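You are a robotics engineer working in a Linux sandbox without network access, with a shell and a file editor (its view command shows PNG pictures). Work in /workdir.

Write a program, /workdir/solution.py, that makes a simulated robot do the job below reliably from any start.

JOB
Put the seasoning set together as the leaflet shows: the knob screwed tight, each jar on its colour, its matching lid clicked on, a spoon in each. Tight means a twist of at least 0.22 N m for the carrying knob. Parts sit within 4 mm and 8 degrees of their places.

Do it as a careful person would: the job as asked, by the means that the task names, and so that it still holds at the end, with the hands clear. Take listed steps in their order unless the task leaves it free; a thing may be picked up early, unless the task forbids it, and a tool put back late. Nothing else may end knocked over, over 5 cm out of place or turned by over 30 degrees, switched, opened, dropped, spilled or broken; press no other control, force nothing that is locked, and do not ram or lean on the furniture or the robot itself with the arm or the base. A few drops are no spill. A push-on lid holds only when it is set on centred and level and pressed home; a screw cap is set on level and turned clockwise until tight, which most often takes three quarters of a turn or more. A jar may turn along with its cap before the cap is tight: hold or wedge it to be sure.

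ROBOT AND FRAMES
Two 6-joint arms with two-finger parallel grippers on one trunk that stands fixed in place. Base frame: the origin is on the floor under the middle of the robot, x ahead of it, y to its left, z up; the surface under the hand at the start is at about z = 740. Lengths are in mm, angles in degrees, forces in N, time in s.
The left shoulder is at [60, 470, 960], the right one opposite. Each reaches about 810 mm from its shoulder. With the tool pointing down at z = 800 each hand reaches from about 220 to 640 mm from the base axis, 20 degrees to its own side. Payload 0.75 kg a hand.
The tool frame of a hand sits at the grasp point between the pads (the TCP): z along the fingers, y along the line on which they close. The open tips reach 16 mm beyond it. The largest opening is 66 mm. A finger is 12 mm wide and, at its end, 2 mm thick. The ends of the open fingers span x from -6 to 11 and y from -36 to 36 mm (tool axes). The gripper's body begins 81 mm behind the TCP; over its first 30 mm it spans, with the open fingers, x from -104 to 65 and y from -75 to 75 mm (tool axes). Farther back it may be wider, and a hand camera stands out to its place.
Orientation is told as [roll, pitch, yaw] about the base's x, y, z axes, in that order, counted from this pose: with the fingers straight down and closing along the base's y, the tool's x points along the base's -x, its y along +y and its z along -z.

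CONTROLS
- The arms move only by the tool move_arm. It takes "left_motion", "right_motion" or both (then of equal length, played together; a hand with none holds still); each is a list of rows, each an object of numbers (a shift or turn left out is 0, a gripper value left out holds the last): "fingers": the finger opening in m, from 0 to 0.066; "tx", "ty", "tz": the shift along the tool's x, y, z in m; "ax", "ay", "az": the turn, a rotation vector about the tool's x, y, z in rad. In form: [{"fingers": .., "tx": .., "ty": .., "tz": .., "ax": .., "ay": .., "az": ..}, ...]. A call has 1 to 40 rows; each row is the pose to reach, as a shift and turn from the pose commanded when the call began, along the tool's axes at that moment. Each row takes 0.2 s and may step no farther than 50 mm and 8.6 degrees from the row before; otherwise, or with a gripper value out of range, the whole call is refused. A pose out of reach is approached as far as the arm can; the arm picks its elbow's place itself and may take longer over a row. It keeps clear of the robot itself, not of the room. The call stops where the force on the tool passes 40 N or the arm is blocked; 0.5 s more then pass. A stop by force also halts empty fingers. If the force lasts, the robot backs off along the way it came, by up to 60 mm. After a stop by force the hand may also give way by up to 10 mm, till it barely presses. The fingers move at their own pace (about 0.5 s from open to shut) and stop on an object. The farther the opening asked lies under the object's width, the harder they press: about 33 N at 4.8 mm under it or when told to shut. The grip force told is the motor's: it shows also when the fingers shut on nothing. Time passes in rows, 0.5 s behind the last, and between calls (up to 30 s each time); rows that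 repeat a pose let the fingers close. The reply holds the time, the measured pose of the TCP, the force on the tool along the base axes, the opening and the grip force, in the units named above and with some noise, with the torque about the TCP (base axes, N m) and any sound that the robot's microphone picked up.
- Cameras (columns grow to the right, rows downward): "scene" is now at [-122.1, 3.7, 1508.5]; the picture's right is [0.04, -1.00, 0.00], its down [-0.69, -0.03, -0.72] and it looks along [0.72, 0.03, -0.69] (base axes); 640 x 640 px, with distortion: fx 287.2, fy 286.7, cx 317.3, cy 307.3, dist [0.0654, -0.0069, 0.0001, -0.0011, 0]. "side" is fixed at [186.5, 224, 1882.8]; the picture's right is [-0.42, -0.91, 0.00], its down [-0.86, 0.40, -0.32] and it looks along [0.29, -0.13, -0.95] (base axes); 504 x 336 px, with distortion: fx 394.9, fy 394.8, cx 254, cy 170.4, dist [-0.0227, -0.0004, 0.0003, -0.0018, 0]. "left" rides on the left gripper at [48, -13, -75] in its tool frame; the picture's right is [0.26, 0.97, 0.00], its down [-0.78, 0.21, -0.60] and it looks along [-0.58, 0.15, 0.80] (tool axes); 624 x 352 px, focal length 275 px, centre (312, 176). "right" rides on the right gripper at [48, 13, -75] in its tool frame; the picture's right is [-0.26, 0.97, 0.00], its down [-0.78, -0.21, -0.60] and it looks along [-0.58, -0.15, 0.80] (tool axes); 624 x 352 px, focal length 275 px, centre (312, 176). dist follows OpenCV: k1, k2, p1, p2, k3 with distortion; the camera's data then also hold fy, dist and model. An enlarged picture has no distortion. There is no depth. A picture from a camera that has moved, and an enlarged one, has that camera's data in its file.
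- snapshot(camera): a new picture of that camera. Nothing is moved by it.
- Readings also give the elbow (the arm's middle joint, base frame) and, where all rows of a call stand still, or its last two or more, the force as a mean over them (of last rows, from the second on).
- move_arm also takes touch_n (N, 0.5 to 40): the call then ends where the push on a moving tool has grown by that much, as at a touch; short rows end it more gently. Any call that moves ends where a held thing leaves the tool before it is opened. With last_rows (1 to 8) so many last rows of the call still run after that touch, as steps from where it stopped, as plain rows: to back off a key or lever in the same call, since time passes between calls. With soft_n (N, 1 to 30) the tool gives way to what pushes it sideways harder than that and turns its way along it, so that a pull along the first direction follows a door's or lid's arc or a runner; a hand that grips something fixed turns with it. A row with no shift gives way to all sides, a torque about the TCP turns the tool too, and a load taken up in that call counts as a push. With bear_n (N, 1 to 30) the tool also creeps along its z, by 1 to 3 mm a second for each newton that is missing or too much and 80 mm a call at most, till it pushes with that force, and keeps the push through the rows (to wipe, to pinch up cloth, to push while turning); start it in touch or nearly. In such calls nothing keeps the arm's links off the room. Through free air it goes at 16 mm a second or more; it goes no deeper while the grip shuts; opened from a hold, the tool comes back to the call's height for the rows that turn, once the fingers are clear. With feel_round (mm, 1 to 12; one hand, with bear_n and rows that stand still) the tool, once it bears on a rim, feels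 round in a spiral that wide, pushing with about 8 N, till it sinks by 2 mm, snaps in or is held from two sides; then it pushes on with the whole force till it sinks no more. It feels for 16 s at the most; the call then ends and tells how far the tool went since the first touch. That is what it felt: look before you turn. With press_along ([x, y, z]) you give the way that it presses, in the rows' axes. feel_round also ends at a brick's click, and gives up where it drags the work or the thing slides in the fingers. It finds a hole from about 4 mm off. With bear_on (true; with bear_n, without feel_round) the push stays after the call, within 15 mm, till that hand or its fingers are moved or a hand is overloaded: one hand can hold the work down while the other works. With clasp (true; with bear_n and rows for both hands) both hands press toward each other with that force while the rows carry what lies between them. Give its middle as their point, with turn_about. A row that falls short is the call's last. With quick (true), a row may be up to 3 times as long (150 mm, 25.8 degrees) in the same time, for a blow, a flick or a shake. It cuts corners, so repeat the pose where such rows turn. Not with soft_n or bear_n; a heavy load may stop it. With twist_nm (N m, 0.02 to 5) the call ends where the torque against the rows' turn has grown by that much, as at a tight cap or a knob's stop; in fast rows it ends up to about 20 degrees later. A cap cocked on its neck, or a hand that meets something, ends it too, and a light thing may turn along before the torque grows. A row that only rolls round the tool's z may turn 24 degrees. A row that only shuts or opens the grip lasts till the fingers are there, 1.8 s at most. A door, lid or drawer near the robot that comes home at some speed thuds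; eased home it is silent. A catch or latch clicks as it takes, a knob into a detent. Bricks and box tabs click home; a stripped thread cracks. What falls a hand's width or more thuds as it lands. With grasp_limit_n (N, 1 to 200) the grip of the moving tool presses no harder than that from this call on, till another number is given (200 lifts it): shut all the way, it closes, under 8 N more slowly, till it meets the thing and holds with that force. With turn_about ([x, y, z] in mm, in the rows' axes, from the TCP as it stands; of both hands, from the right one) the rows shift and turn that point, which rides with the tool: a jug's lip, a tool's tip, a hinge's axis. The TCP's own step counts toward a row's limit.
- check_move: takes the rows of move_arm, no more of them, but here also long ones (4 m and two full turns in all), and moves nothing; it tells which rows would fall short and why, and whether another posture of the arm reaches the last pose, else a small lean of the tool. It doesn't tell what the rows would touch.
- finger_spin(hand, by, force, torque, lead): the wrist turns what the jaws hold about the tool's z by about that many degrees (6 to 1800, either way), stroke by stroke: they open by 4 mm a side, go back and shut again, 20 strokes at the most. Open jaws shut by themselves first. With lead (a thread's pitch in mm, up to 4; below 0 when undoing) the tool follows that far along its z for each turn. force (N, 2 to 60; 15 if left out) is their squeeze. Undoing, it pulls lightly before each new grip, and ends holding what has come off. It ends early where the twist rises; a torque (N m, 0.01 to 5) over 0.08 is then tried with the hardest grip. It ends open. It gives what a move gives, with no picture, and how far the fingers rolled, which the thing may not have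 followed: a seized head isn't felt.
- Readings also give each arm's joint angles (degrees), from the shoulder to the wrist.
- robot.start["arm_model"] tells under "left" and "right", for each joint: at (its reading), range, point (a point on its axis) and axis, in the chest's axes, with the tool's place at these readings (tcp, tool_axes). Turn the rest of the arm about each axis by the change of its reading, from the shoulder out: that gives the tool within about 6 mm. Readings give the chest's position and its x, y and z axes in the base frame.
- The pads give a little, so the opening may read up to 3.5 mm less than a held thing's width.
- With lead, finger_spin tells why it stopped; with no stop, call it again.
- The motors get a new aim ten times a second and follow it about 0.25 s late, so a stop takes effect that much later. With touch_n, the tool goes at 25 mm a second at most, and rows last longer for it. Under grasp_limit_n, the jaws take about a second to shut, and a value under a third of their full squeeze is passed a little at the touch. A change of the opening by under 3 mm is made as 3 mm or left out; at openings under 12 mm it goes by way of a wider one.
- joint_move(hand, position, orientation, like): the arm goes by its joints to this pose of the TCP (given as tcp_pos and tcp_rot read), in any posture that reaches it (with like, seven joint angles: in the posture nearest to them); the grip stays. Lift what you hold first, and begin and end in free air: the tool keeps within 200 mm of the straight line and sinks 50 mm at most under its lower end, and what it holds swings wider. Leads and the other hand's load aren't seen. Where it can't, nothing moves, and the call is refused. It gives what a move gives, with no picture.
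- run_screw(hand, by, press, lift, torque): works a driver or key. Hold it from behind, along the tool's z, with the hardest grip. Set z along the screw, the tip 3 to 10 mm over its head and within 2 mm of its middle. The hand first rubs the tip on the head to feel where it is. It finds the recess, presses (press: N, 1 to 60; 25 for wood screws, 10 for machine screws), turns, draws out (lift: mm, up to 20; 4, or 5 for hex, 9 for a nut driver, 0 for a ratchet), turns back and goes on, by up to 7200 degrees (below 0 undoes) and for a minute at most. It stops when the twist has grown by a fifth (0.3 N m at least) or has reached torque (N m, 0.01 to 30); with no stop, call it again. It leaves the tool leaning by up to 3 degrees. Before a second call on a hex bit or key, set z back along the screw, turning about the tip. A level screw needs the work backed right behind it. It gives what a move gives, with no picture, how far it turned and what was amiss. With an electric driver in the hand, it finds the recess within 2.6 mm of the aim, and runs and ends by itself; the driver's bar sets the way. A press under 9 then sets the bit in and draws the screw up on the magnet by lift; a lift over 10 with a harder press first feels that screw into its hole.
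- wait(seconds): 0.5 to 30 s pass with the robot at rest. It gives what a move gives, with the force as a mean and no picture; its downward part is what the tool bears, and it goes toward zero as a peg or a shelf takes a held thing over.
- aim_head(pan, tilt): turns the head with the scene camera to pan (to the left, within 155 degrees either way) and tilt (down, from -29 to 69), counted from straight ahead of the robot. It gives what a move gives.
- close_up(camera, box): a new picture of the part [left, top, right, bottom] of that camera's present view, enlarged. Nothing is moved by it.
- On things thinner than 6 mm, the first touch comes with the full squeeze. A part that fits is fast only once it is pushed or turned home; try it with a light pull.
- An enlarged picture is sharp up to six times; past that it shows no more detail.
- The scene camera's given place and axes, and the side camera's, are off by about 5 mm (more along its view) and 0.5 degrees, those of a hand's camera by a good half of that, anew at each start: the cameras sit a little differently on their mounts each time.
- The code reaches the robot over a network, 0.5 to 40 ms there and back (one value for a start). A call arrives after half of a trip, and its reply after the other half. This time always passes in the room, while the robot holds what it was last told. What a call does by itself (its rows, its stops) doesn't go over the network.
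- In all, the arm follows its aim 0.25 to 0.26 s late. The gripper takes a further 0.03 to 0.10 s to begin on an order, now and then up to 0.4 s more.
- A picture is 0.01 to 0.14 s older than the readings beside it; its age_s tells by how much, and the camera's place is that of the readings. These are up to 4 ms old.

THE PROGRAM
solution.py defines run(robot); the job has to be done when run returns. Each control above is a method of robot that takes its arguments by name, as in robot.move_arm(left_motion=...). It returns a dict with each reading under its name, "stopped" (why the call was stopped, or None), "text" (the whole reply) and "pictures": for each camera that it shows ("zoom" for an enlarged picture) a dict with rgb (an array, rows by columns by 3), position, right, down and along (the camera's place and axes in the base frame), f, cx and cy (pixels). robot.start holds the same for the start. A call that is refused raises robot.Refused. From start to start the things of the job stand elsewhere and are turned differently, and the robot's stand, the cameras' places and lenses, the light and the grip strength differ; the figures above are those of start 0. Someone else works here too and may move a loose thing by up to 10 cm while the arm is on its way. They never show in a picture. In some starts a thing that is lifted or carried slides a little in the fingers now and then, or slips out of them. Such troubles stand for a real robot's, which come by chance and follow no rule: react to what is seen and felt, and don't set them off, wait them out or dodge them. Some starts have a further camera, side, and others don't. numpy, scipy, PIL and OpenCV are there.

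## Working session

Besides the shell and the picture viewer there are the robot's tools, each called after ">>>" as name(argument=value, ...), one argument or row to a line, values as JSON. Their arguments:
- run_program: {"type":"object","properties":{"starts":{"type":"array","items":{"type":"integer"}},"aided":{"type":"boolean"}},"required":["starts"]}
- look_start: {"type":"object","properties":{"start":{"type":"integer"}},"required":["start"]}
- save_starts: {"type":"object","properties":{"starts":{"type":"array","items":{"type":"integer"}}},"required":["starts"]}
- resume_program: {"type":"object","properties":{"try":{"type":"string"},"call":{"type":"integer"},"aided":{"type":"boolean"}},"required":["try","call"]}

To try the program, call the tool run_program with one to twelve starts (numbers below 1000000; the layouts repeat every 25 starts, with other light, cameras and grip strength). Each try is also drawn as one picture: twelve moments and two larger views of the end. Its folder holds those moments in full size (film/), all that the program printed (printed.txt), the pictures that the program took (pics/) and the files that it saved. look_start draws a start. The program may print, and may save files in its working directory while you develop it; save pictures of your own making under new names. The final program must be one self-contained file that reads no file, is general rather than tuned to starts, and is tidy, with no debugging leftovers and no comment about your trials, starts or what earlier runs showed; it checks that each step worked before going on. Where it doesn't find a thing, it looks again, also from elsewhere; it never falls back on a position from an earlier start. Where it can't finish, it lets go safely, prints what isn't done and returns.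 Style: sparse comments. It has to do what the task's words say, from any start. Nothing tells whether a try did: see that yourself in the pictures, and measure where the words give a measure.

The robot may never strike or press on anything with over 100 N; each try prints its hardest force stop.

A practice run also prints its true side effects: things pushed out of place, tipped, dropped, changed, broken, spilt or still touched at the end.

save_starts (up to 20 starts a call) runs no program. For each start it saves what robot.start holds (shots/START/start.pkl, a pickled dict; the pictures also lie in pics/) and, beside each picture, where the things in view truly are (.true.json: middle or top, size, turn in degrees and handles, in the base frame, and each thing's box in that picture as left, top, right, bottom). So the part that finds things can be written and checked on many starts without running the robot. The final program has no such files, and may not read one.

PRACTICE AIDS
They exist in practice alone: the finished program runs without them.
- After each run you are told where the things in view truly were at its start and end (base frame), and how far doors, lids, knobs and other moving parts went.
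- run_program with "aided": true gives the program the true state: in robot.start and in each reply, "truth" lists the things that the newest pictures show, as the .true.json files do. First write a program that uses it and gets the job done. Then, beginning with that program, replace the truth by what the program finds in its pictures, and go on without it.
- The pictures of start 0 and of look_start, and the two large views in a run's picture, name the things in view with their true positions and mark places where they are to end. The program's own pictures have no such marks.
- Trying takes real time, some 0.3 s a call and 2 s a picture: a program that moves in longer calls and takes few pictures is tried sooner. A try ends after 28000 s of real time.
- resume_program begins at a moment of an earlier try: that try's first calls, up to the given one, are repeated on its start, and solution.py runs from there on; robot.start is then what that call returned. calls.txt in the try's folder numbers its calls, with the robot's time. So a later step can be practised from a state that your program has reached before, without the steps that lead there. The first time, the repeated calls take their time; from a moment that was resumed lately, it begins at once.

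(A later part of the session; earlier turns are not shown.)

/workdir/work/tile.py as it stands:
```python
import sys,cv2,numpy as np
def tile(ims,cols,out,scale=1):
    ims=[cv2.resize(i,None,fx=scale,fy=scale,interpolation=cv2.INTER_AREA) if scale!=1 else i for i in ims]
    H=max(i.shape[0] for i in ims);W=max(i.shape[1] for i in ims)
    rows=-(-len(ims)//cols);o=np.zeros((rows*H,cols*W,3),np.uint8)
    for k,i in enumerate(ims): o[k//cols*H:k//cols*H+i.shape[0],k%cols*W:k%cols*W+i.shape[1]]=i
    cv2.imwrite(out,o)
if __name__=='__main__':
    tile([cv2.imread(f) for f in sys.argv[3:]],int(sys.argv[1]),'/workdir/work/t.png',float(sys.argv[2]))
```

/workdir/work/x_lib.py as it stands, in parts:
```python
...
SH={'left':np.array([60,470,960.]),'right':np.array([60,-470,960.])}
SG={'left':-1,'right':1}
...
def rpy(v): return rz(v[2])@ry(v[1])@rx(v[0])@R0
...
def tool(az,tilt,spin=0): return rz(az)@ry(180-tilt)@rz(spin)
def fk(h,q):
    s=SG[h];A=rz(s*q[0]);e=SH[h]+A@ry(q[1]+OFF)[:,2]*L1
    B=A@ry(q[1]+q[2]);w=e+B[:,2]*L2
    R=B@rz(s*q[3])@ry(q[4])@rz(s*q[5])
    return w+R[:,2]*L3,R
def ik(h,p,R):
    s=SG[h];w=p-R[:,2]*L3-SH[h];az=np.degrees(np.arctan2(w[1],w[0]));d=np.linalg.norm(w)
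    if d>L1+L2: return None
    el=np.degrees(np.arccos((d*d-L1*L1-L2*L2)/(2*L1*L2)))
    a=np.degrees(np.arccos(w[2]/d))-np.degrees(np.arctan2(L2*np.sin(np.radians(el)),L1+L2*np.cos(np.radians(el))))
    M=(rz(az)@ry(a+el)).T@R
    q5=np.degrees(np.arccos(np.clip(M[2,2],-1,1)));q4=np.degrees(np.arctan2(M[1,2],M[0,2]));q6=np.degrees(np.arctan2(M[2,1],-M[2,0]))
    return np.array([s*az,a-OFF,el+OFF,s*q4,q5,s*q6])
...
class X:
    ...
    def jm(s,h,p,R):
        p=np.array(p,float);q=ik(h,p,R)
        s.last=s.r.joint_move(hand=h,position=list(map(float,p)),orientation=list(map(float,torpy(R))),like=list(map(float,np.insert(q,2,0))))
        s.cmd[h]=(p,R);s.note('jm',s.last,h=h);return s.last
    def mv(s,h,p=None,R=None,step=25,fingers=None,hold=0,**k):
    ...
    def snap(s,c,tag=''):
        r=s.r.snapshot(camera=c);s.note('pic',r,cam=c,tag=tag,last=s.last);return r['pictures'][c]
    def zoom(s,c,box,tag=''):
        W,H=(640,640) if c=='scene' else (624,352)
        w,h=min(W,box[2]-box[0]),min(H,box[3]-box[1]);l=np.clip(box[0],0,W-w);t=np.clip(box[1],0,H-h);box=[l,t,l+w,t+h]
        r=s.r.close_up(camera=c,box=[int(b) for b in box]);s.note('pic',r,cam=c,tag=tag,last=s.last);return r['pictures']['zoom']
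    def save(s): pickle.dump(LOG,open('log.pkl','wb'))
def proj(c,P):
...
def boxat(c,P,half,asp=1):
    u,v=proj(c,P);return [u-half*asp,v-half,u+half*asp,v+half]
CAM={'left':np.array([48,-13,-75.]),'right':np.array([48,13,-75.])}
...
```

View /workdir/work/t.png

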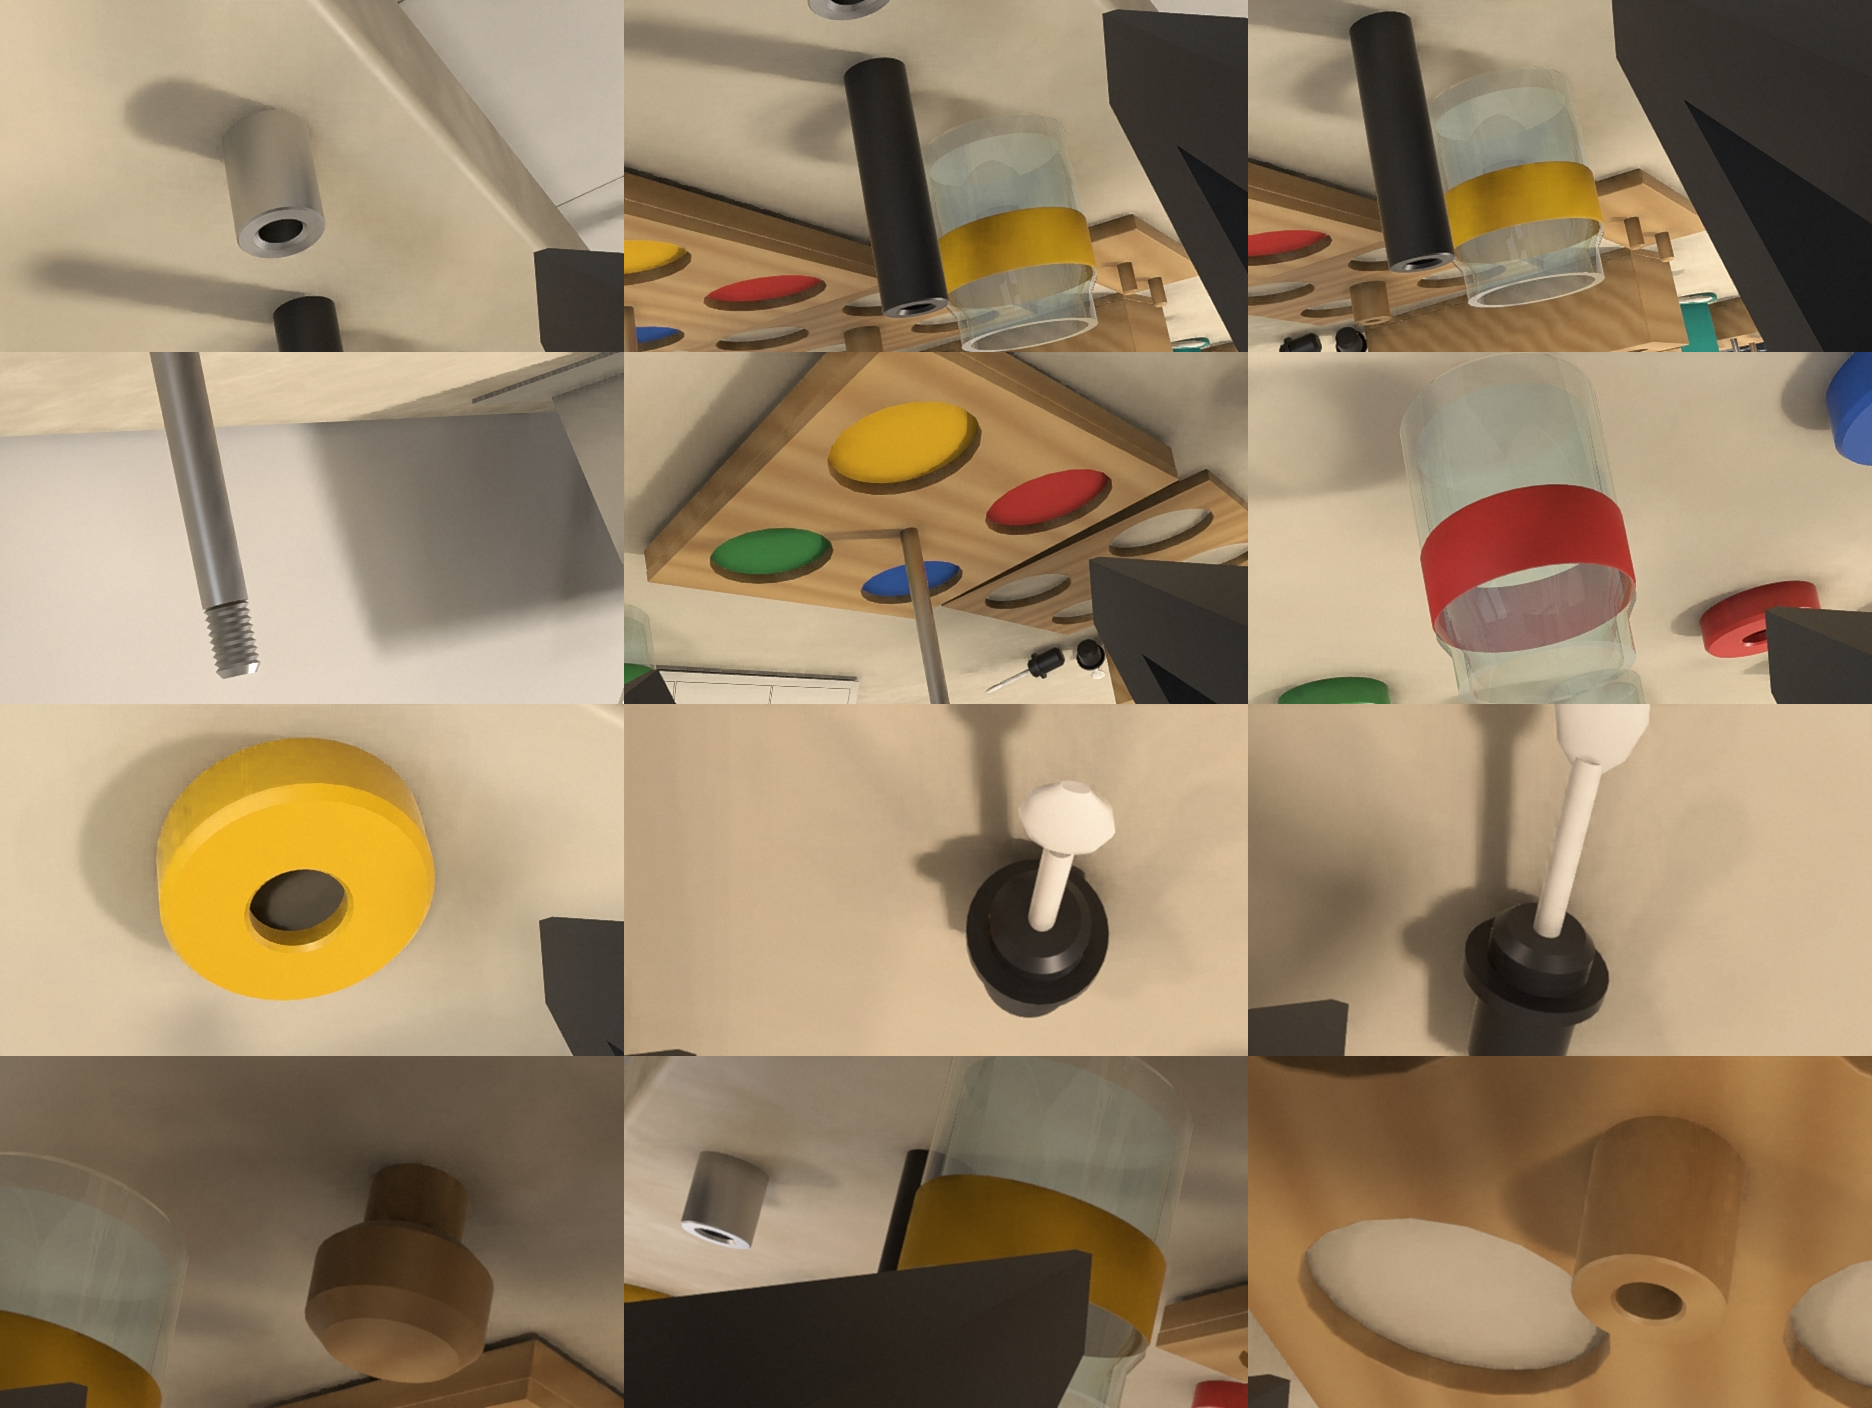

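```bash
cd /workdir; cat >> work/x_lib.py <<'EOF'
CAMR={'left':np.array([[.26,.97,0],[-.78,.21,-.6],[-.58,.15,.8]]).T,'right':np.array([[-.26,.97,0],[-.78,-.21,-.6],[-.58,-.15,.8]]).T}
EOF
cat work/x_lib.py - > solution.py <<'EOF'
def run(robot):
    x=X(robot);rng=np.random.default_rng(1)
    S=np.array([t for t in robot.start['truth'] if 'stand' in t['name']][0]['centre']);S[2]=755
    for h in SH: x.jm(h,[300,-600*SG[h],1100],tool(0,0))
    x.last=robot.aim_head(pan=0,tilt=50)
    sc=x.snap('scene');x.zoom('scene',boxat(sc,S+[0,0,50],54),'stand')
    for h in SH:
        x.jm(h,[380,-330*SG[h],900+100],tool(0,0))
        for w in (66,48,30,12,0,66):
            x.mv(h,fingers=w,hold=3);c=x.snap(h,'fingers')
            x.zoom(h,[170,50,454,210],'fingers')
        n=0
        while n<30:
            p=S+rng.uniform([-300,-300,190],[100,300,330]);az=rng.uniform(-180,180)
            R=tool(az,rng.uniform(0,65),rng.uniform(-150,150))
            q=ik(h,p,R)
            if q is None or q[2]<30 or q[2]>165 or abs(q[3])>120 or abs(q[5])>165 or q[4]>115 or q[4]<15: continue
            Rc=R@CAMR[h];c=dict(position=p+R@CAM[h],right=Rc[:,0],down=Rc[:,1],along=Rc[:,2],f=275,cx=312,cy=176)
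            uv=proj(c,S)
            if (S-c['position'])@Rc[:,2]<100 or not(200<uv[0]<420 and 45<uv[1]<85): continue
            x.jm(h,p,R);x.last=robot.wait(seconds=0.5);x.snap(h,'cal');n+=1
        # small joint steps
        p=S+[-150,-120*SG[h],200];R=tool(45*SG[h],25);x.jm(h,p,R);q0=ik(h,p,R)
        if h=='right':
          for j in range(6):
            for d in (.3,.6,1,2,1.7,1.4,1,0):
                q=q0.copy();q[j]+=d;pp,RR=fk(h,q);x.mv(h,pp,RR,hold=2);x.snap(h,'step')
        x.jm(h,[300,-600*SG[h],1100],tool(0,0))
    x.save()
EOF
```

```text
(no output)
```

>>> run_program(
  starts=[0,5],
  aided=true,
)

```text
start 0: the program ran to its end; ended at 289 s after 323 calls; force stops 0; side effects: none; picture: runs/008_start0/film.png
truly, at the start (base frame, mm): seasoning stand base middle [511.0, -15.0, 815.0], turned -89.0 degrees; short spacer middle [308.0, -146.0, 751.0], turned -127.0 degrees; jar guard middle [517.0, 187.0, 754.0], turned -4.0 degrees; long spacer middle [343.0, -76.0, 775.0], turned 94.0 degrees; red spoon jar middle [432.0, -365.0, 775.0], turned 132.0 degrees; stopper spoon middle [563.0, 540.0, 755.0], turned -12.0 degrees; yellow spoon jar middle [343.0, 2.0, 775.0], turned 177.0 degrees; stopper spoon middle [420.0, 459.0, 756.0], turned 104.0 degrees; green spoon jar middle [683.0, -83.0, 775.0], turned -24.0 degrees; stopper spoon middle [633.0, 348.0, 756.0], turned -24.0 degrees; blue spoon jar middle [622.0, -203.0, 775.0], turned -167.0 degrees; stopper spoon middle [675.0, 294.0, 755.0], turned -111.0 degrees; carrying knob middle [375.0, 78.0, 756.0], turned -19.0 degrees; red jar lid middle [525.0, -178.0, 747.0], turned 104.0 degrees; yellow jar lid middle [331.0, -388.0, 747.0], turned -106.0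 degrees; green jar lid middle [637.0, -342.0, 747.0], turned 119.0 degrees
truly, at the end (base frame, mm): seasoning stand base middle [511.0, -15.0, 815.0], turned -89.0 degrees; short spacer middle [308.0, -146.0, 751.0], turned -127.0 degrees; jar guard middle [517.0, 187.0, 754.0], turned -4.0 degrees; long spacer middle [343.0, -76.0, 775.0], turned 94.0 degrees; red spoon jar middle [432.0, -365.0, 775.0], turned 132.0 degrees; stopper spoon middle [563.0, 540.0, 755.0], turned -12.0 degrees; yellow spoon jar middle [343.0, 2.0, 775.0], turned 177.0 degrees; stopper spoon middle [420.0, 459.0, 756.0], turned 104.0 degrees; green spoon jar middle [683.0, -83.0, 775.0], turned -24.0 degrees; stopper spoon middle [633.0, 348.0, 756.0], turned -24.0 degrees; blue spoon jar middle [622.0, -203.0, 775.0], turned -167.0 degrees; stopper spoon middle [675.0, 294.0, 755.0], turned -111.0 degrees; carrying knob middle [375.0, 78.0, 756.0], turned -19.0 degrees; red jar lid middle [525.0, -178.0, 747.0], turned 104.0 degrees; yellow jar lid middle [331.0, -388.0, 747.0], turned -106.0 degrees; green jar lid middle [637.0, -342.0, 747.0], turned 119.0 degrees

start 5: the program ran to its end; ended at 288 s after 323 calls; force stops 0; side effects: none; picture: runs/008_start5/film.png
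truly, at the start (base frame, mm): seasoning stand base middle [563.0, -3.0, 815.0], turned 79.0 degrees; short spacer middle [338.0, 98.0, 751.0], turned 155.0 degrees; jar guard middle [507.0, 207.0, 754.0], turned -85.0 degrees; long spacer middle [314.0, 43.0, 775.0], turned -92.0 degrees; red spoon jar middle [532.0, -230.0, 775.0], turned 6.0 degrees; stopper spoon middle [420.0, 446.0, 755.0], turned 20.0 degrees; yellow spoon jar middle [517.0, -367.0, 775.0], turned 143.0 degrees; stopper spoon middle [659.0, 155.0, 756.0], turned -90.0 degrees; green spoon jar middle [687.0, -253.0, 775.0], turned -3.0 degrees; stopper spoon middle [460.0, 504.0, 755.0], turned 137.0 degrees; blue spoon jar middle [693.0, -174.0, 775.0], turned 129.0 degrees; stopper spoon middle [684.0, 343.0, 755.0], turned -63.0 degrees; carrying knob middle [312.0, -45.0, 756.0], turned -23.0 degrees; red jar lid middle [408.0, 35.0, 747.0], turned -123.0 degrees; yellow jar lid middle [348.0, -365.0, 747.0], turned -114.0 degrees; green jar lid middle [411.0, -119.0, 747.0], turned -176.0 degrees
truly, at the end (base frame, mm): seasoning stand base middle [563.0, -3.0, 815.0], turned 79.0 degrees; short spacer middle [338.0, 98.0, 751.0], turned 155.0 degrees; jar guard middle [507.0, 207.0, 754.0], turned -85.0 degrees; long spacer middle [314.0, 43.0, 775.0], turned -92.0 degrees; red spoon jar middle [532.0, -230.0, 775.0], turned 6.0 degrees; stopper spoon middle [420.0, 446.0, 755.0], turned 20.0 degrees; yellow spoon jar middle [517.0, -367.0, 775.0], turned 143.0 degrees; stopper spoon middle [659.0, 155.0, 756.0], turned -90.0 degrees; green spoon jar middle [687.0, -253.0, 775.0], turned -3.0 degrees; stopper spoon middle [460.0, 504.0, 755.0], turned 137.0 degrees; blue spoon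 jar middle [693.0, -174.0, 775.0], turned 129.0 degrees; stopper spoon middle [684.0, 343.0, 755.0], turned -63.0 degrees; carrying knob middle [312.0, -45.0, 756.0], turned -23.0 degrees; red jar lid middle [408.0, 35.0, 747.0], turned -123.0 degrees; yellow jar lid middle [348.0, -365.0, 747.0], turned -114.0 degrees; green jar lid middle [411.0, -119.0, 747.0], turned -176.0 degrees
```

```bash
ls /workdir/runs
```

```text
002_start0
004_start0
005_start0
006_start0
007_start0
008_start0
008_start5
```

```bash
cd /workdir; cat > /tmp/t.py <<'EOF'
import sys; sys.path.insert(0,'work')
from x_lib import *
from tile import tile
np.set_printoptions(precision=2,suppress=True,linewidth=200)
for run in ('008_start0','008_start5'):
    L=pickle.load(open(f'runs/{run}/log.pkl','rb'))
    print(run)
    for e in L:
        if e['kind']=='pic' and e['tag']=='step' and run=='008_start0':
            r=e['last'];qc=ik('right',*e['cmd']['right']);qm=ik('right',np.array(r['right_tcp_pos']),rpy(r['right_tcp_rot']))
            c=e['r']['pictures']['right']
            print(qc,np.delete(r['right_joint angles'],2)-qc,np.array(r['right_tcp_pos'])-e['cmd']['right'][0],r['right_ft_force'])
    for h in SH:
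        D=np.array([np.delete(e['last'][h+'_joint angles'],2)-ik(h,*e['cmd'][h]) for e in L if e['kind']=='pic' and e['tag']=='cal' and e['cam']==h])
        print(h,'lag mean',D.mean(0),'abs',np.abs(D).mean(0),'max',np.abs(D).max(0))
    ims=[list(e['r']['pictures'].values())[0]['rgb'][...,::-1] for e in L if e['kind']=='pic' and e['tag']=='fingers']
    if run=='008_start0': tile([ims[i] for i in (0,1,4,5,8,9)],2,'work/t.png')
    print([e['last'][e['cam']+'_gripper_width'] for e in L if e['kind']=='pic' and e['tag']=='fingers'][::2])
EOF
python3 /tmp/t.py
```

```text
008_start0
[ 49.07   5.73 107.11  -2.37  42.23   5.17] [-0.17  1.47  0.19 -0.03  0.27 -0.17] [ -0.44  -2.67 -12.3 ] [2.5, 3.1, -3.5]
[ 49.37   5.73 107.11  -2.37  42.23   5.17] [-0.07  1.47  0.19 -0.03  0.27  0.13] [ -1.08  -2.03 -12.3 ] [3.0, 2.2, -3.9]
[ 49.77   5.73 107.11  -2.37  42.23   5.17] [-0.37  1.37  0.19  0.27  0.17 -0.27] [  0.39  -3.5  -12.2 ] [3.3, 4.5, -0.9]
[ 50.77   5.73 107.11  -2.37  42.23   5.17] [-0.17  1.37  0.19  0.07 -0.03 -0.07] [ -0.13  -1.4  -11.8 ] [4.8, 6.2, 0.1]
[ 50.47   5.73 107.11  -2.37  42.23   5.17] [ 0.13  1.37  0.19  0.07  0.07 -0.17] [ -2.03  -0.78 -12.1 ] [1.2, 2.7, -3.0]
[ 50.17   5.73 107.11  -2.37  42.23   5.17] [ 0.23  1.37  0.19 -0.03  0.27  0.03] [ -2.73  -0.75 -12.  ] [1.4, 1.9, -2.6]
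[ 49.77   5.73 107.11  -2.37  42.23   5.17] [-0.07  1.37  0.19  0.27  0.27 -0.37] [ -1.81  -1.6  -11.7 ] [2.6, 4.0, -1.0]
[ 48.77   5.73 107.11  -2.37  42.23   5.17] [-0.07  1.37  0.19  0.17  0.47 -0.37] [ -1.8  -2.1 -11.8] [-0.4, 0.4, -2.8]
[ 48.77   6.03 107.11  -2.37  42.23   5.17] [-0.07  1.07  0.09  0.17  0.37 -0.37] [-1.78 -1.98 -9.24] [1.5, 2.3, 0.0]
[ 48.77   6.33 107.11  -2.37  42.23   5.17] [-0.07  0.77  0.19  0.17  0.17 -0.37] [-1.45 -1.64 -6.88] [-0.4, -0.1, -0.3]
[ 48.77   6.73 107.11  -2.37  42.23   5.17] [-0.07  0.37  0.19  0.17  0.17 -0.37] [-1.4  -1.58 -4.44] [-2.1, -0.8, 1.1]
[ 48.77   7.73 107.11  -2.37  42.23   5.17] [-0.07  0.17  0.29  0.17 -0.03 -0.37] [-1.   -1.16 -2.29] [0.3, 1.4, 3.5]
[ 48.77   7.43 107.11  -2.37  42.23   5.17] [-0.07  0.47  0.29  0.17 -0.03 -0.37] [-1.27 -1.54 -5.14] [-0.7, -1.1, 0.2]
[ 48.77   7.13 107.11  -2.37  42.23   5.17] [-0.07  0.77  0.29  0.17  0.07 -0.37] [-1.53 -2.01 -7.7 ] [2.1, 1.4, 0.5]
[ 48.77   6.73 107.11  -2.37  42.23   5.17] [-0.07  1.17  0.29  0.17  0.37 -0.37] [ -2.    -2.68 -11.24] [-0.5, -1.0, -2.1]
[ 48.77   5.73 107.11  -2.37  42.23   5.17] [-0.07  1.67  0.19  0.17  0.27 -0.17] [ -1.9  -2.6 -15.1] [3.2, 3.2, -4.0]
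[ 48.77   5.73 107.41  -2.37  42.23   5.17] [-0.07  1.57 -0.01  0.07  0.27 -0.07] [ -0.97  -1.02 -12.22] [6.3, 7.4, -0.7]
[ 48.77   5.73 107.71  -2.37  42.23   5.17] [-0.07  1.57 -0.11  0.07  0.07  0.03] [ -0.43  -0.84 -11.44] [5.0, 5.6, -2.2]
[ 48.77   5.73 108.11  -2.37  42.23   5.17] [-0.07  1.47  0.19  0.07 -0.03  0.03] [ -1.04  -1.55 -12.35] [4.2, 4.5, -2.2]
[ 48.77   5.73 109.11  -2.37  42.23   5.17] [-0.07  1.37  0.09 -0.03  0.07  0.03] [ -0.71  -1.53 -11.19] [5.9, 7.6, -0.9]
[ 48.77   5.73 108.81  -2.37  42.23   5.17] [-0.07  1.37  0.39 -0.03  0.17  0.03] [ -1.98  -2.94 -13.03] [1.1, 0.0, -4.0]
[ 48.77   5.73 108.51  -2.37  42.23   5.17] [-0.07  1.37  0.69 -0.13  0.27  0.13] [ -2.94  -4.45 -14.68] [-0.8, -1.0, -3.9]
[ 48.77   5.73 108.11  -2.37  42.23   5.17] [-0.07  1.37  0.49  0.07  0.27  0.13] [ -2.74  -3.45 -13.75] [-0.9, 0.6, -3.6]
[ 48.77   5.73 107.11  -2.37  42.23   5.17] [ 0.03  1.37  0.49 -0.13  0.37  0.33] [ -2.5  -3.4 -13.9] [-1.4, -2.5, -4.1]
[ 48.77   5.73 107.11  -2.07  42.23   5.17] [0.03 1.37 0.49 0.17 0.27 0.13] [ -2.76  -2.45 -13.47] [1.2, 2.7, -0.9]
[ 48.77   5.73 107.11  -1.77  42.23   5.17] [ 0.03  1.27  0.39 -0.13  0.27  0.13] [ -2.13  -2.91 -13.25] [1.5, 2.7, -2.0]
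[ 48.77   5.73 107.11  -1.37  42.23   5.17] [ 0.03  1.27  0.39 -0.13  0.27  0.03] [ -2.22  -2.72 -12.73] [-2.1, -1.5, -2.2]
[ 48.77   5.73 107.11  -0.37  42.23   5.17] [ 0.03  1.27  0.39 -0.33  0.27  0.03] [ -2.15  -2.75 -12.6 ] [1.4, 0.7, -0.7]
[ 48.77   5.73 107.11  -0.67  42.23   5.17] [ 0.03  1.27  0.39 -0.03  0.27  0.03] [ -2.68  -2.29 -12.5 ] [1.8, 0.5, -1.5]
[ 48.77   5.73 107.11  -0.97  42.23   5.17] [ 0.03  1.27  0.39 -0.33  0.17  0.43] [ -2.01  -2.53 -12.51] [1.0, 0.0, -1.1]
[ 48.77   5.73 107.11  -1.37  42.23   5.17] [0.03 1.27 0.39 0.07 0.17 0.23] [ -2.62  -1.92 -12.33] [0.6, 2.8, -1.8]
[ 48.77   5.73 107.11  -2.37  42.23   5.17] [ 0.03  1.27  0.39 -0.23  0.17  0.23] [ -2.1  -2.3 -12. ] [2.1, 1.8, -2.0]
[ 48.77   5.73 107.11  -2.37  42.53   5.17] [ 0.03  1.17  0.39 -0.23 -0.13  0.23] [ -1.6   -1.57 -11.46] [4.7, 5.1, -0.7]
[ 48.77   5.73 107.11  -2.37  42.83   5.17] [ 0.03  1.17  0.39 -0.23 -0.23  0.23] [ -1.2   -1.23 -11.13] [4.2, 4.8, -1.5]
[ 48.77   5.73 107.11  -2.37  43.23   5.17] [ 0.03  1.17  0.39  0.17 -0.33  0.03] [ -1.59  -0.74 -10.96] [2.8, 3.6, -0.7]
[ 48.77   5.73 107.11  -2.37  44.23   5.17] [ 0.03  1.17  0.39 -0.13 -0.13 -0.07] [ -1.56  -1.87 -11.18] [2.9, 3.7, -1.9]
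[ 48.77   5.73 107.11  -2.37  43.93   5.17] [ 0.03  1.17  0.39  0.07  0.17 -0.07] [ -2.57  -2.22 -11.49] [2.6, 2.8, -1.0]
[ 48.77   5.73 107.11  -2.37  43.63   5.17] [ 0.03  1.17  0.39  0.07  0.47 -0.17] [ -3.18  -2.86 -11.8 ] [0.3, 0.4, -1.8]
[ 48.77   5.73 107.11  -2.37  43.23   5.17] [ 0.03  1.17  0.39 -0.03  0.57 -0.07] [ -3.19  -3.24 -11.66] [2.3, 2.0, -0.4]
[ 48.77   5.73 107.11  -2.37  42.23   5.17] [0.03 1.07 0.39 0.07 0.27 0.03] [ -2.7  -2.2 -11.3] [1.7, 2.3, -0.2]
[ 48.77   5.73 107.11  -2.37  42.23   5.47] [ 0.03  1.07  0.39  0.07  0.27 -0.27] [ -2.7  -2.2 -11.2] [1.4, 1.6, -0.7]
[ 48.77   5.73 107.11  -2.37  42.23   5.77] [ 0.03  1.07  0.39  0.07  0.07 -0.37] [ -2.4  -1.9 -11. ] [2.9, 4.2, -0.7]
[ 48.77   5.73 107.11  -2.37  42.23   6.17] [ 0.03  1.07  0.39  0.07  0.07 -0.77] [ -2.4  -1.9 -10.9] [2.1, 3.5, 0.0]
[ 48.77   5.73 107.11  -2.37  42.23   7.17] [ 0.03  1.07  0.39  0.07  0.07 -0.27] [ -2.3  -2.  -10.9] [1.3, 1.1, -2.6]
[ 48.77   5.73 107.11  -2.37  42.23   6.87] [0.03 1.07 0.39 0.07 0.07 0.03] [ -2.3  -2.  -10.8] [1.1, 0.5, -1.6]
[ 48.77   5.73 107.11  -2.37  42.23   6.57] [0.03 1.07 0.39 0.07 0.17 0.33] [ -2.2  -2.4 -10.8] [-1.7, -0.5, -2.5]
[ 48.77   5.73 107.11  -2.37  42.23   6.17] [0.03 1.07 0.39 0.17 0.17 0.13] [ -2.4  -2.2 -10.7] [0.9, 2.0, -0.1]
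[ 48.77   5.73 107.11  -2.37  42.23   5.17] [-0.07  1.07  0.39  0.37 -0.13 -0.17] [ -1.6  -1.3 -10.1] [2.0, 3.5, 0.2]
left lag mean [ 0.    0.96  0.32 -0.02  0.07 -0.06] abs [0.11 0.96 0.36 0.31 0.19 0.26] max [0.33 2.22 0.94 0.71 0.45 0.51]
right lag mean [ 0.01  1.09  0.35 -0.04  0.08  0.01] abs [0.08 1.09 0.47 0.26 0.21 0.19] max [0.24 2.26 0.97 0.69 0.64 0.51]
[65.9, 48.1, 30.0, 11.8, 0.0, 65.9, 65.9, 48.1, 30.0, 11.8, 0.0, 65.5]
008_start5
left lag mean [-0.01  0.88  0.4  -0.02  0.07 -0.03] abs [0.11 0.88 0.47 0.37 0.21 0.29] max [0.39 2.39 1.26 1.43 0.53 1.03]
right lag mean [-0.02  1.12  0.31 -0.03  0.14 -0.07] abs [0.12 1.12 0.38 0.24 0.22 0.21] max [0.2  2.37 0.98 0.74 0.55 0.63]
[66.1, 47.9, 30.0, 12.2, 0.0, 65.7, 66.1, 47.9, 30.0, 12.2, 0.0, 65.7]
```

View /workdir/work/t.png

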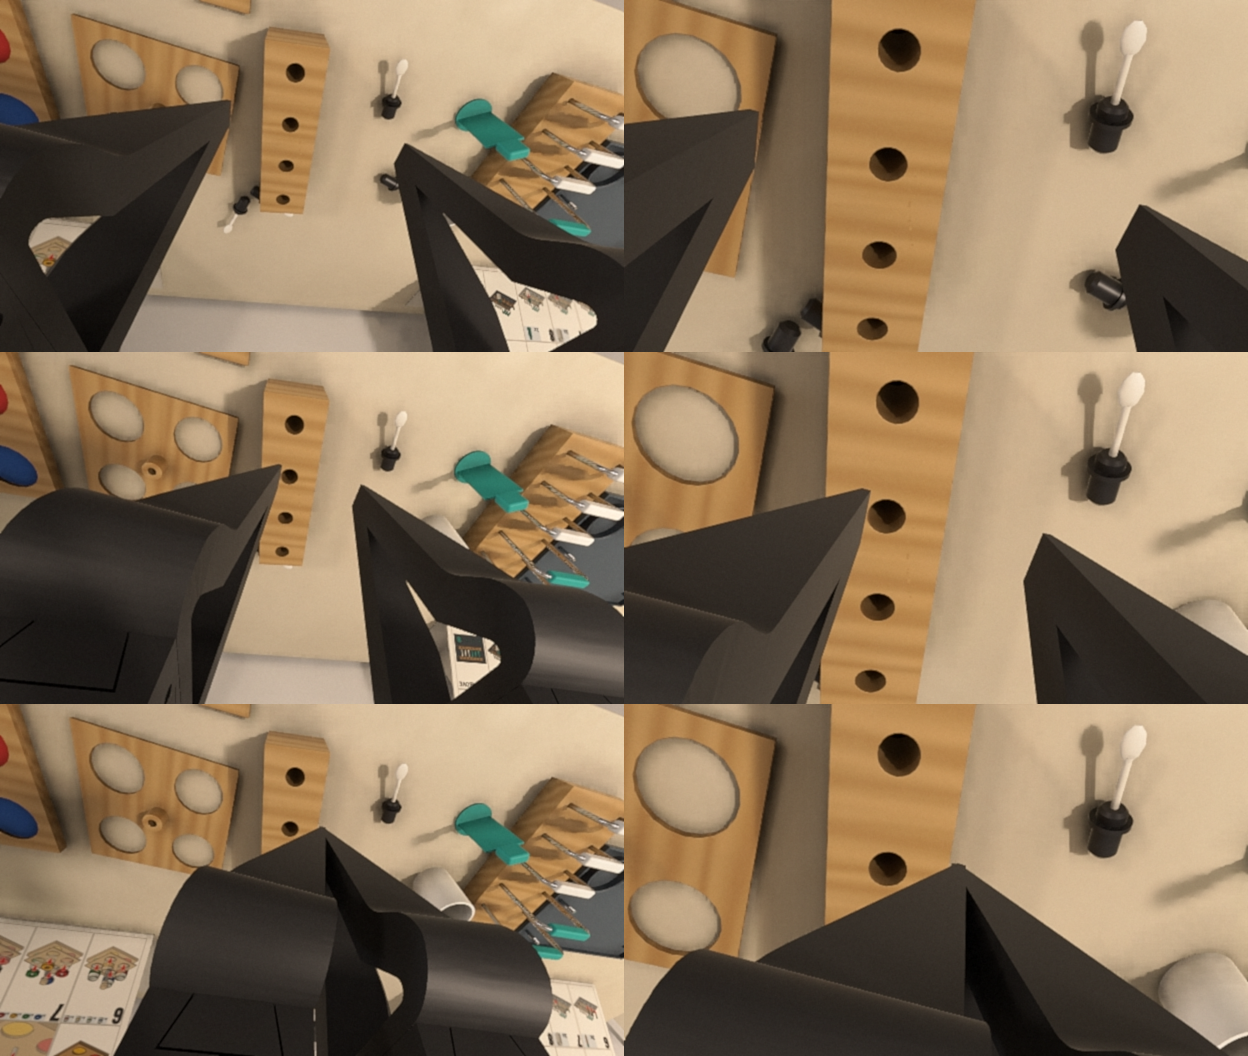

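```bash
mkdir -p /workdir/src; cd /workdir; cat > src/10_geom.py <<'EOF'
"""Assembles the seasoning set with two arms, guided by the head and hand cameras."""
import itertools

import cv2
import numpy as np
from scipy.spatial.transform import Rotation

TABLE = 740.0
UP = np.array([0.0, 0.0, 1.0])
DEG = np.pi / 180


# ---------------------------------------------------------------- geometry (mm, degrees)

def rot(axis, angle):
    i, j = (axis + 1) % 3, (axis + 2) % 3
    R = np.eye(3)
    R[i, i] = R[j, j] = np.cos(angle * DEG)
    R[j, i] = np.sin(angle * DEG)
    R[i, j] = -R[j, i]
    return R


def pose(p=(0, 0, 0), R=None):
    T = np.eye(4)
    T[:3, 3] = p
    if R is not None:
        T[:3, :3] = R
    return T


def flat(x, y, yaw=0.0, z=TABLE):
    return pose((x, y, z), rot(2, yaw))


def inv(T):
    return pose(-T[:3, :3].T @ T[:3, 3], T[:3, :3].T)


def apply(T, points):
    return np.asarray(points, float) @ T[:3, :3].T + T[:3, 3]


def shifted(T, by):
    return pose(T[:3, 3] + by, T[:3, :3])


def from_twist(d):
    return pose(d[:3], Rotation.from_rotvec(d[3:]).as_matrix())


def to_twist(T):
    return np.r_[T[:3, 3], Rotation.from_matrix(T[:3, :3]).as_rotvec()]


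def norm(v):
    return np.linalg.norm(v, axis=-1)


def unit(v):
    v = np.asarray(v, float)
    return v / np.maximum(norm(v), 1e-9)[..., None]


def wrap(angle, period=360):
    return (angle + period / 2) % period - period / 2


def heading(v):
    return np.arctan2(v[1], v[0]) / DEG


def angle_between(a, b):
    return np.arccos(np.clip(unit(a) @ unit(b), -1, 1)) / DEG


def align(a, b):
    """The smallest rotation that takes direction a to direction b."""
    return Rotation.from_rotvec(unit(np.cross(a, b)) * angle_between(a, b) * DEG).as_matrix()


class Frame:
    """A pose relative to a parent frame (or to the room), optionally with a shape."""

    def __init__(self, T, parent=None, shape=None):
        self.T, self.parent, self.shape = T, parent, shape

    @property
    def world(self):
        return self.T if self.parent is None else self.parent.world @ self.T

    @property
    def pos(self):
        return self.world[:3, 3]

    @property
    def axis(self):
        return self.world[:3, 2]

    def chain(self):
        return [self] + ([] if self.parent is None else self.parent.chain())

    def attach(self, parent):
        T = self.world
        self.T, self.parent = T if parent is None else inv(parent.world) @ T, parent


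class Shape:
    """Turned solids, boxes and bores: edges to fit, and a distance for sight lines and clearance."""

    def __init__(self, opaque=True):
        self.rings, self.lines, self.cones, self.boxes, self.bores = [], [], [], [], []
        self.outlined, self.opaque = [], opaque
        self.lo, self.hi = np.full(3, np.inf), np.full(3, -np.inf)

    def _grow(self, lo, hi):
        self.lo, self.hi = np.minimum(self.lo, lo), np.maximum(self.hi, hi)
        self.middle, self.radius = (self.lo + self.hi) / 2, norm(self.hi - self.lo) / 2
        return self

    def turned(self, profile, rings=None, outline=True):
        for (r0, z0), (r1, z1) in zip(profile, profile[1:]):
            if z1 > z0:
                self.cones.append((r0, z0, r1, z1))
                self.outlined += [(r0, z0, r1, z1)] * outline
                r = max(r0, r1)
                self._grow((-r, -r, z0), (r, r, z1))
        self.rings += [(0, 0, z, r) for r, z in (profile if rings is None else rings)]
        return self

    def box(self, lo, hi, edges=True):
        self.boxes.append((np.array(lo, float), np.array(hi, float)))
        corners = list(itertools.product(*zip(lo, hi)))
        self.lines += [(a, b) for a, b in itertools.combinations(corners, 2)
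                       if edges and np.count_nonzero(np.subtract(a, b)) == 1]
        return self._grow(lo, hi)

    def bore(self, r, z0, z1, rings, at=(0, 0)):
        self.bores.append((*at, r, z0, z1))
        self.rings += [(*at, z, r) for z in rings]
        return self

    def distance(self, P):
        r, z = np.hypot(P[..., 0], P[..., 1]), P[..., 2]
        d = np.full(r.shape, 1e3)
        for r0, z0, r1, z1 in self.cones:
            side, end = r - np.interp(z, (z0, z1), (r0, r1)), np.maximum(z0 - z, z - z1)
            d = np.minimum(d, np.where((side > 0) & (end > 0), np.hypot(side, end), np.maximum(side, end)))
        for lo, hi in self.boxes:
            out = np.maximum(lo - P, P - hi)
            d = np.minimum(d, norm(np.maximum(out, 0)) + np.minimum(out.max(-1), 0))
        for x, y, radius, z0, z1 in self.bores:
            d = np.maximum(d, np.minimum(radius - np.hypot(P[..., 0] - x, P[..., 1] - y), np.minimum(z - z0, z1 - z)))
        return d

    def edges(self, eye, step):
        """Points and tangents on the creases, and on the outline as seen from the eye."""
        points, tangents = [], []
        for x, y, z, r in self.rings:
            a = np.linspace(0, 2 * np.pi, int(np.clip(2 * np.pi * r / step, 12, 90)), endpoint=False)
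            points.append(np.c_[x + r * np.cos(a), y + r * np.sin(a), z + 0 * a])
            tangents.append(np.c_[-np.sin(a), np.cos(a), 0 * a])
        lines = list(self.lines)
        for r0, z0, r1, z1 in self.outlined:
            c = (r0 + (r1 - r0) * (eye[2] - z0) / (z1 - z0)) / max(np.hypot(eye[0], eye[1]), 1e-6)
            for side in (-1, 1) if abs(c) < 1 else ():
                a = np.arctan2(eye[1], eye[0]) + side * np.arccos(c)
                lines.append([(r * np.cos(a), r * np.sin(a), z) for r, z in ((r0, z0), (r1, z1))])
        for a, b in np.array(lines, float).reshape(-1, 2, 3):
            n = int(np.clip(round(norm(b - a) / step), 0, 60))
            points.append(a + np.outer((np.arange(n) + 0.5) / max(n, 1), b - a))
            tangents.append(np.tile(unit(b - a), (n, 1)))
        return np.vstack(points), np.vstack(tangents)


EOF
cat > src/30_vision.py <<'EOF'
# ---------------------------------------------------------------- pictures and model fitting

def sample(image, uv):
    uv = np.asarray(uv, np.float32)
    rows = uv.reshape(len(uv), -1, 2)
    out = cv2.remap(image, rows[..., 0], rows[..., 1], cv2.INTER_LINEAR, borderMode=cv2.BORDER_CONSTANT)
    return out.reshape(uv.shape[:-1] + image.shape[2:])


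def camera_pose(picture):
    axes = np.array([picture[k] for k in ('right', 'down', 'along')], float).T
    return pose(picture['position'], Rotation.from_matrix(axes).as_matrix())


class View:
    """A picture, its camera's frame, and the gripper frames that may stand in the way."""

    def __init__(self, picture, camera, blockers=()):
        self.rgb, self.camera, self.blockers = np.asarray(picture['rgb']), camera, list(blockers)
        self.f, self.centre = float(picture['f']), np.array([picture['cx'], picture['cy']], float) - 0.5
        self.size = np.array(self.rgb.shape[1::-1])
        self._tensor = None

    def project(self, points):
        P = apply(inv(self.camera.world), points)
        return P[..., :2] / np.maximum(P[..., 2:], 1.0) * self.f + self.centre

    def inside(self, uv, margin=3):
        return np.all((uv >= margin) & (uv <= self.size - 1 - margin), axis=-1)

    def on_level(self, uv, z):
        T = self.camera.world
        xy = (np.asarray(uv, float) - self.centre) / self.f
        ray = xy @ T[:3, :2].T + T[:3, 2]
        return T[:3, 3] + ray * ((z - T[2, 3]) / np.minimum(ray[..., 2:], -1e-3))

    def scale(self, point):
        return self.f / norm(point - self.camera.pos)

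    @property
    def tensor(self):
        """Colour structure tensor of the picture's relative contrast."""
        if self._tensor is None:
            image = cv2.GaussianBlur(self.rgb.astype(np.float32), (0, 0), 0.9)
            level = cv2.GaussianBlur(image.mean(2), (0, 0), 3.0) + 35
            gx, gy = (cv2.Scharr(image, -1, 1 - k, k) / (32 * level[..., None]) for k in (0, 1))
            self._tensor = np.dstack([(gx * gx).sum(2), (gx * gy).sum(2), (gy * gy).sum(2)])
        return self._tensor

    def visible(self, points, bodies, gap=0.35):
        """Which points are in the picture and not behind one of the bodies or a gripper."""
        eye = self.camera.pos
        seen = self.inside(self.project(points), -40) & ((points - eye) @ self.camera.axis > 20)
        length, ray = norm(eye - points), unit(eye - points)
        for body in list(bodies) + self.blockers:
            shape = body.shape
            if not shape.opaque:
                continue
            back = inv(body.world)
            start, way = apply(back, points), ray @ back[:3, :3].T
            with np.errstate(divide='ignore', invalid='ignore'):
                a, b = (shape.lo - 2 - start) / way, (shape.hi + 2 - start) / way
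            near = np.maximum(np.fmin(a, b).max(1), 0.5)
            far = np.minimum(np.fmax(a, b).min(1), length - 25)
            i = np.flatnonzero(seen & (far > near))
            if len(i):
                steps = near[i, None] + (far - near)[i, None] * np.linspace(0, 1, 36) ** 1.5
                depth = shape.distance(start[i, None] + way[i, None] * steps[..., None]).min(1)
                seen[i] = depth > (1.0 if body in self.blockers else -gap)
        return seen


def across(tensor, normal):
    """Squared contrast across edges with this normal, less what runs the wrong way."""
    nx, ny = normal[..., 0], normal[..., 1]
    a = tensor[..., 0] * nx * nx + 2 * tensor[..., 1] * nx * ny + tensor[..., 2] * ny * ny
    return np.maximum(3 * a - 2 * (tensor[..., 0] + tensor[..., 2]), 0)


def trust(contrast2):
    return contrast2 / (contrast2 + 0.028 ** 2)


class Outline:
    """The edges of one body that one view should show."""

    def __init__(self, view, body, others=(), spacing=4.0):
        self.view, self.body = view, body
        T = body.world
        step = spacing / view.scale(apply(T, body.shape.middle))
        points, tangents = body.shape.edges(apply(inv(T), view.camera.pos), max(step, 0.7))
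        seen = view.visible(apply(T, points), {body, *others} - set(view.blockers))
        self.points, self.tangents = points[seen], tangents[seen]
        self.place()

    def place(self):
        T = self.body.world
        self.xyz = apply(T, self.points)
        self.uv = self.view.project(self.xyz)
        along = unit(self.view.project(apply(T, self.points + 0.1 * self.tangents)) - self.uv)
        self.normal = along[:, ::-1] * (1, -1)

    def find_edges(self, reach, keep=4):
        """For each point, the offsets and strengths of the best edges along its normal."""
        offsets = np.arange(-np.ceil(reach) - 1, np.ceil(reach) + 1.1, 0.5)
        uv = self.uv[:, None] + self.normal[:, None] * offsets[:, None]
        c = across(sample(self.view.tensor, uv), self.normal[:, None]) * self.view.inside(uv, 1)
        g = np.sqrt(c)
        left, mid, right = g[:, :-4], g[:, 2:-2], g[:, 4:]
        peak = (mid >= g[:, 1:-3]) & (mid > g[:, 3:-1]) & (left > 0) & (right > 0)
        strength = np.where(peak, trust(c[:, 2:-2]), 0)
        fine = np.clip((right - left) / np.maximum(2 * (2 * mid - left - right), 1e-9), -0.5, 0.5)
        best = np.argsort(-strength, 1)[:, :keep]
        return np.take_along_axis(offsets[2:-2] + fine, best, 1), np.take_along_axis(strength, best, 1)

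    def support(self, within=1.3):
        """The share of the outline that lies on an edge in the picture."""
        self.place()
        shown = self.view.inside(self.uv)
        if shown.sum() < 6:
            return 0.0
        offset, strength = self.find_edges(3)
        return float((np.minimum(2 * strength, 1) * (np.abs(offset) < within)).max(1)[shown].mean())

    def slope(self, frame):
        """Pixels that each point moves along its normal per twist of the frame."""
        sign = (frame in self.body.chain()) - (frame in self.view.camera.chain())
        C, T = self.view.camera.world, frame.world
        P = apply(inv(C), self.xyz)
        pull = np.c_[self.normal, -(self.normal * P[:, :2]).sum(1) / P[:, 2]] * (self.view.f / P[:, 2:])
        pull = pull @ C[:3, :3].T @ T[:3, :3]
        return sign * np.c_[pull, np.cross(apply(inv(T), self.xyz), pull)]


def best_shift(outlines, radius):
    """The shift in the picture, within the radius, that lays these outlines best on its edges."""
    view = outlines[0].view
    uv, normal = np.vstack([o.uv for o in outlines]), np.vstack([o.normal for o in outlines])
    cell = max(1.0, radius / 24)
    n = int(np.ceil(radius / cell))
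    sector = np.round(np.arctan2(normal[:, 1], normal[:, 0]) / (np.pi / 8)).astype(int) % 8
    grid = np.stack(np.meshgrid(np.arange(-n, n + 1), np.arange(-n, n + 1)), -1).reshape(-1, 2) * cell
    score = np.zeros(len(grid))
    for k in np.unique(sector):
        edge = trust(across(view.tensor, np.array([np.cos(k * np.pi / 8), np.sin(k * np.pi / 8)], np.float32)))
        edge = cv2.GaussianBlur(edge, (0, 0), 0.8 * cell + 0.4) - 0.7 * cv2.GaussianBlur(edge, (0, 0), 3 * cell + 3)
        score += sample(edge, uv[sector == k, None] + grid).sum(0)
    score *= 1 - 0.3 * (norm(grid) / radius) ** 2
    return grid[np.argmax(np.where(norm(grid) <= radius, score, 0))]


def freedom(shift, turn):
    """Twists of one standard deviation along and about a frame's own axes."""
    return np.diag(np.r_[np.broadcast_to(shift, 3), np.broadcast_to(turn, 3) * DEG])


def fit(groups, free, others=()):
    """Moves the free frames until the bodies' edges lie on those in the pictures.

    groups: (view, bodies, search radius in mm); free: frame -> its likely twists as columns.
    Returns the outlines and each frame's remaining covariance.
    """
    frames = list(free)
    start = {f: f.T.copy() for f in frames}
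    ends = np.cumsum([0] + [free[f].shape[1] for f in frames])
    spans = {f: slice(a, b) for f, a, b in zip(frames, ends, ends[1:])}
    u, hessian = np.zeros(ends[-1]), np.eye(ends[-1])
    others = {*others, *(b for _, bodies, _ in groups for b in bodies)}

    def trace():
        sets = [[Outline(view, b, others) for b in bodies] for view, bodies, _ in groups]
        return [[o for o in outlines if len(o.points)] for outlines in sets]

    def slopes(outline):
        return np.hstack([outline.slope(f) @ free[f] for f in frames])

    def solve(J, target, weight):
        H = J.T @ (J * weight[:, None]) + np.eye(len(u))
        return np.linalg.solve(H, J.T @ (weight * target) - u), H

    def advance(step):
        u[:] += step
        for f in frames:
            f.T = start[f] @ from_twist(free[f] @ u[spans[f]])

    rough = []
    for (view, bodies, radius), outlines in zip(groups, trace()):
        if radius and outlines:
            shift = best_shift(outlines, max(3.0, radius * view.scale(outlines[0].xyz.mean(0))))
            rough += [(slopes(o), o.normal @ shift) for o in outlines]
    if rough:
        J, target = np.vstack([r[0] for r in rough]), np.concatenate([r[1] for r in rough])
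        advance(solve(J, target, np.full(len(J), 0.003))[0])
    outlines = []
    for retrace, widths in ((1, (7, 5, 4)), (0, (4, 3, 2.2)), (1, (2.2, 1.6, 1.2)), (0, (1.2, 1.0, 1.0))):
        if retrace:
            outlines = sum(trace(), [])
        if not outlines:
            break
        for o in outlines:
            o.place()
        J = np.vstack([slopes(o) for o in outlines])
        offset, strength = (np.vstack(a) for a in zip(*[o.find_edges(2.5 * widths[0]) for o in outlines]))
        step = np.zeros(len(u))
        for width in np.repeat(widths, 3):
            w = strength * np.exp(-0.5 * ((offset - (J @ step)[:, None]) / width) ** 2)
            total = w.sum(1) + 1e-9
            step, hessian = solve(J, (w * offset).sum(1) / total, total / (total + 0.3) / (2 * width ** 2))
        advance(step)
    spread = np.linalg.inv(hessian)
    return outlines, {f: free[f] @ spread[spans[f], spans[f]] @ free[f].T for f in frames}


EOF
cat > work/dev.py <<'EOF'
import sys,glob,pickle,json,time,os
sys.path.insert(0,'/workdir/work')
for _f in sorted(glob.glob('/workdir/src/*.py')): exec(compile(open(_f).read(),_f,'exec'))
from tile import tile
np.set_printoptions(precision=2,suppress=True,linewidth=200)
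def draw(view,bodies,others=(),up=1,color=(0,255,0),im=None):
    if im is None: im=cv2.resize(view.rgb[...,::-1].copy(),None,fx=up,fy=up,interpolation=cv2.INTER_CUBIC)
    for b in bodies:
        o=Outline(view,b,set(others)|set(bodies))
        for p in o.uv:
            q=((p+.5)*up-.5)*16
            if np.abs(q).max()<1e6: cv2.circle(im,(int(q[0]),int(q[1])),10,color,-1,cv2.LINE_AA,4)
    return im
def load(run): return pickle.load(open(f'/workdir/runs/{run}/log.pkl','rb'))
def pic(e): return list(e['r']['pictures'].values())[0]
EOF
cat > /tmp/t.py <<'EOF'
exec(open('work/dev.py').read())
def stand(a=43,r=27.5,th=14,dp=6):
    s=Shape().box((-83,-83,0),(83,83,th)).turned([(4,th),(4,138),(3.6,138),(3.6,149),(2.8,150)],rings=[(4,th),(4,138),(2.8,150)])
    for x,y in itertools.product((-a,a),repeat=2): s.bore(r,th-dp,40,(th,th-dp),(x,y))
    return s
L=load('008_start0');ims=[]
E=[e for e in L if e['kind']=='pic' and e['tag'] in('cal','stand')]
for e in [E[0],E[1],E[2],E[35]]:
    p=pic(e);cam=Frame(camera_pose(p));v=View(p,cam);b=Frame(flat(511,-15,-89),shape=stand())
    t=time.time();o,c=fit([(v,[b],40)],{cam:freedom(8,2)});print(time.time()-t,o[0].support(),to_twist(inv(camera_pose(p))@cam.T)/[1,1,1,DEG,DEG,DEG])
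    ims.append(draw(v,[b],up=1.4))
tile(ims,2,'work/t.png')
EOF
python3 /tmp/t.py
```

```text
0.17595124244689941 0.8952642115409218 [-0.06 -0.03  3.53 -0.01 -0.62  0.47]
0.07436752319335938 0.682237024535752 [-7.01 -7.81  0.33 -2.25  0.14  1.95]
0.06729888916015625 0.8493150684931506 [-9.59 -5.37 -0.89 -2.9   1.46  0.87]
0.07887864112854004 0.8127945371014154 [ 1.85 -1.71  0.27 -0.48 -0.01 -2.73]
```

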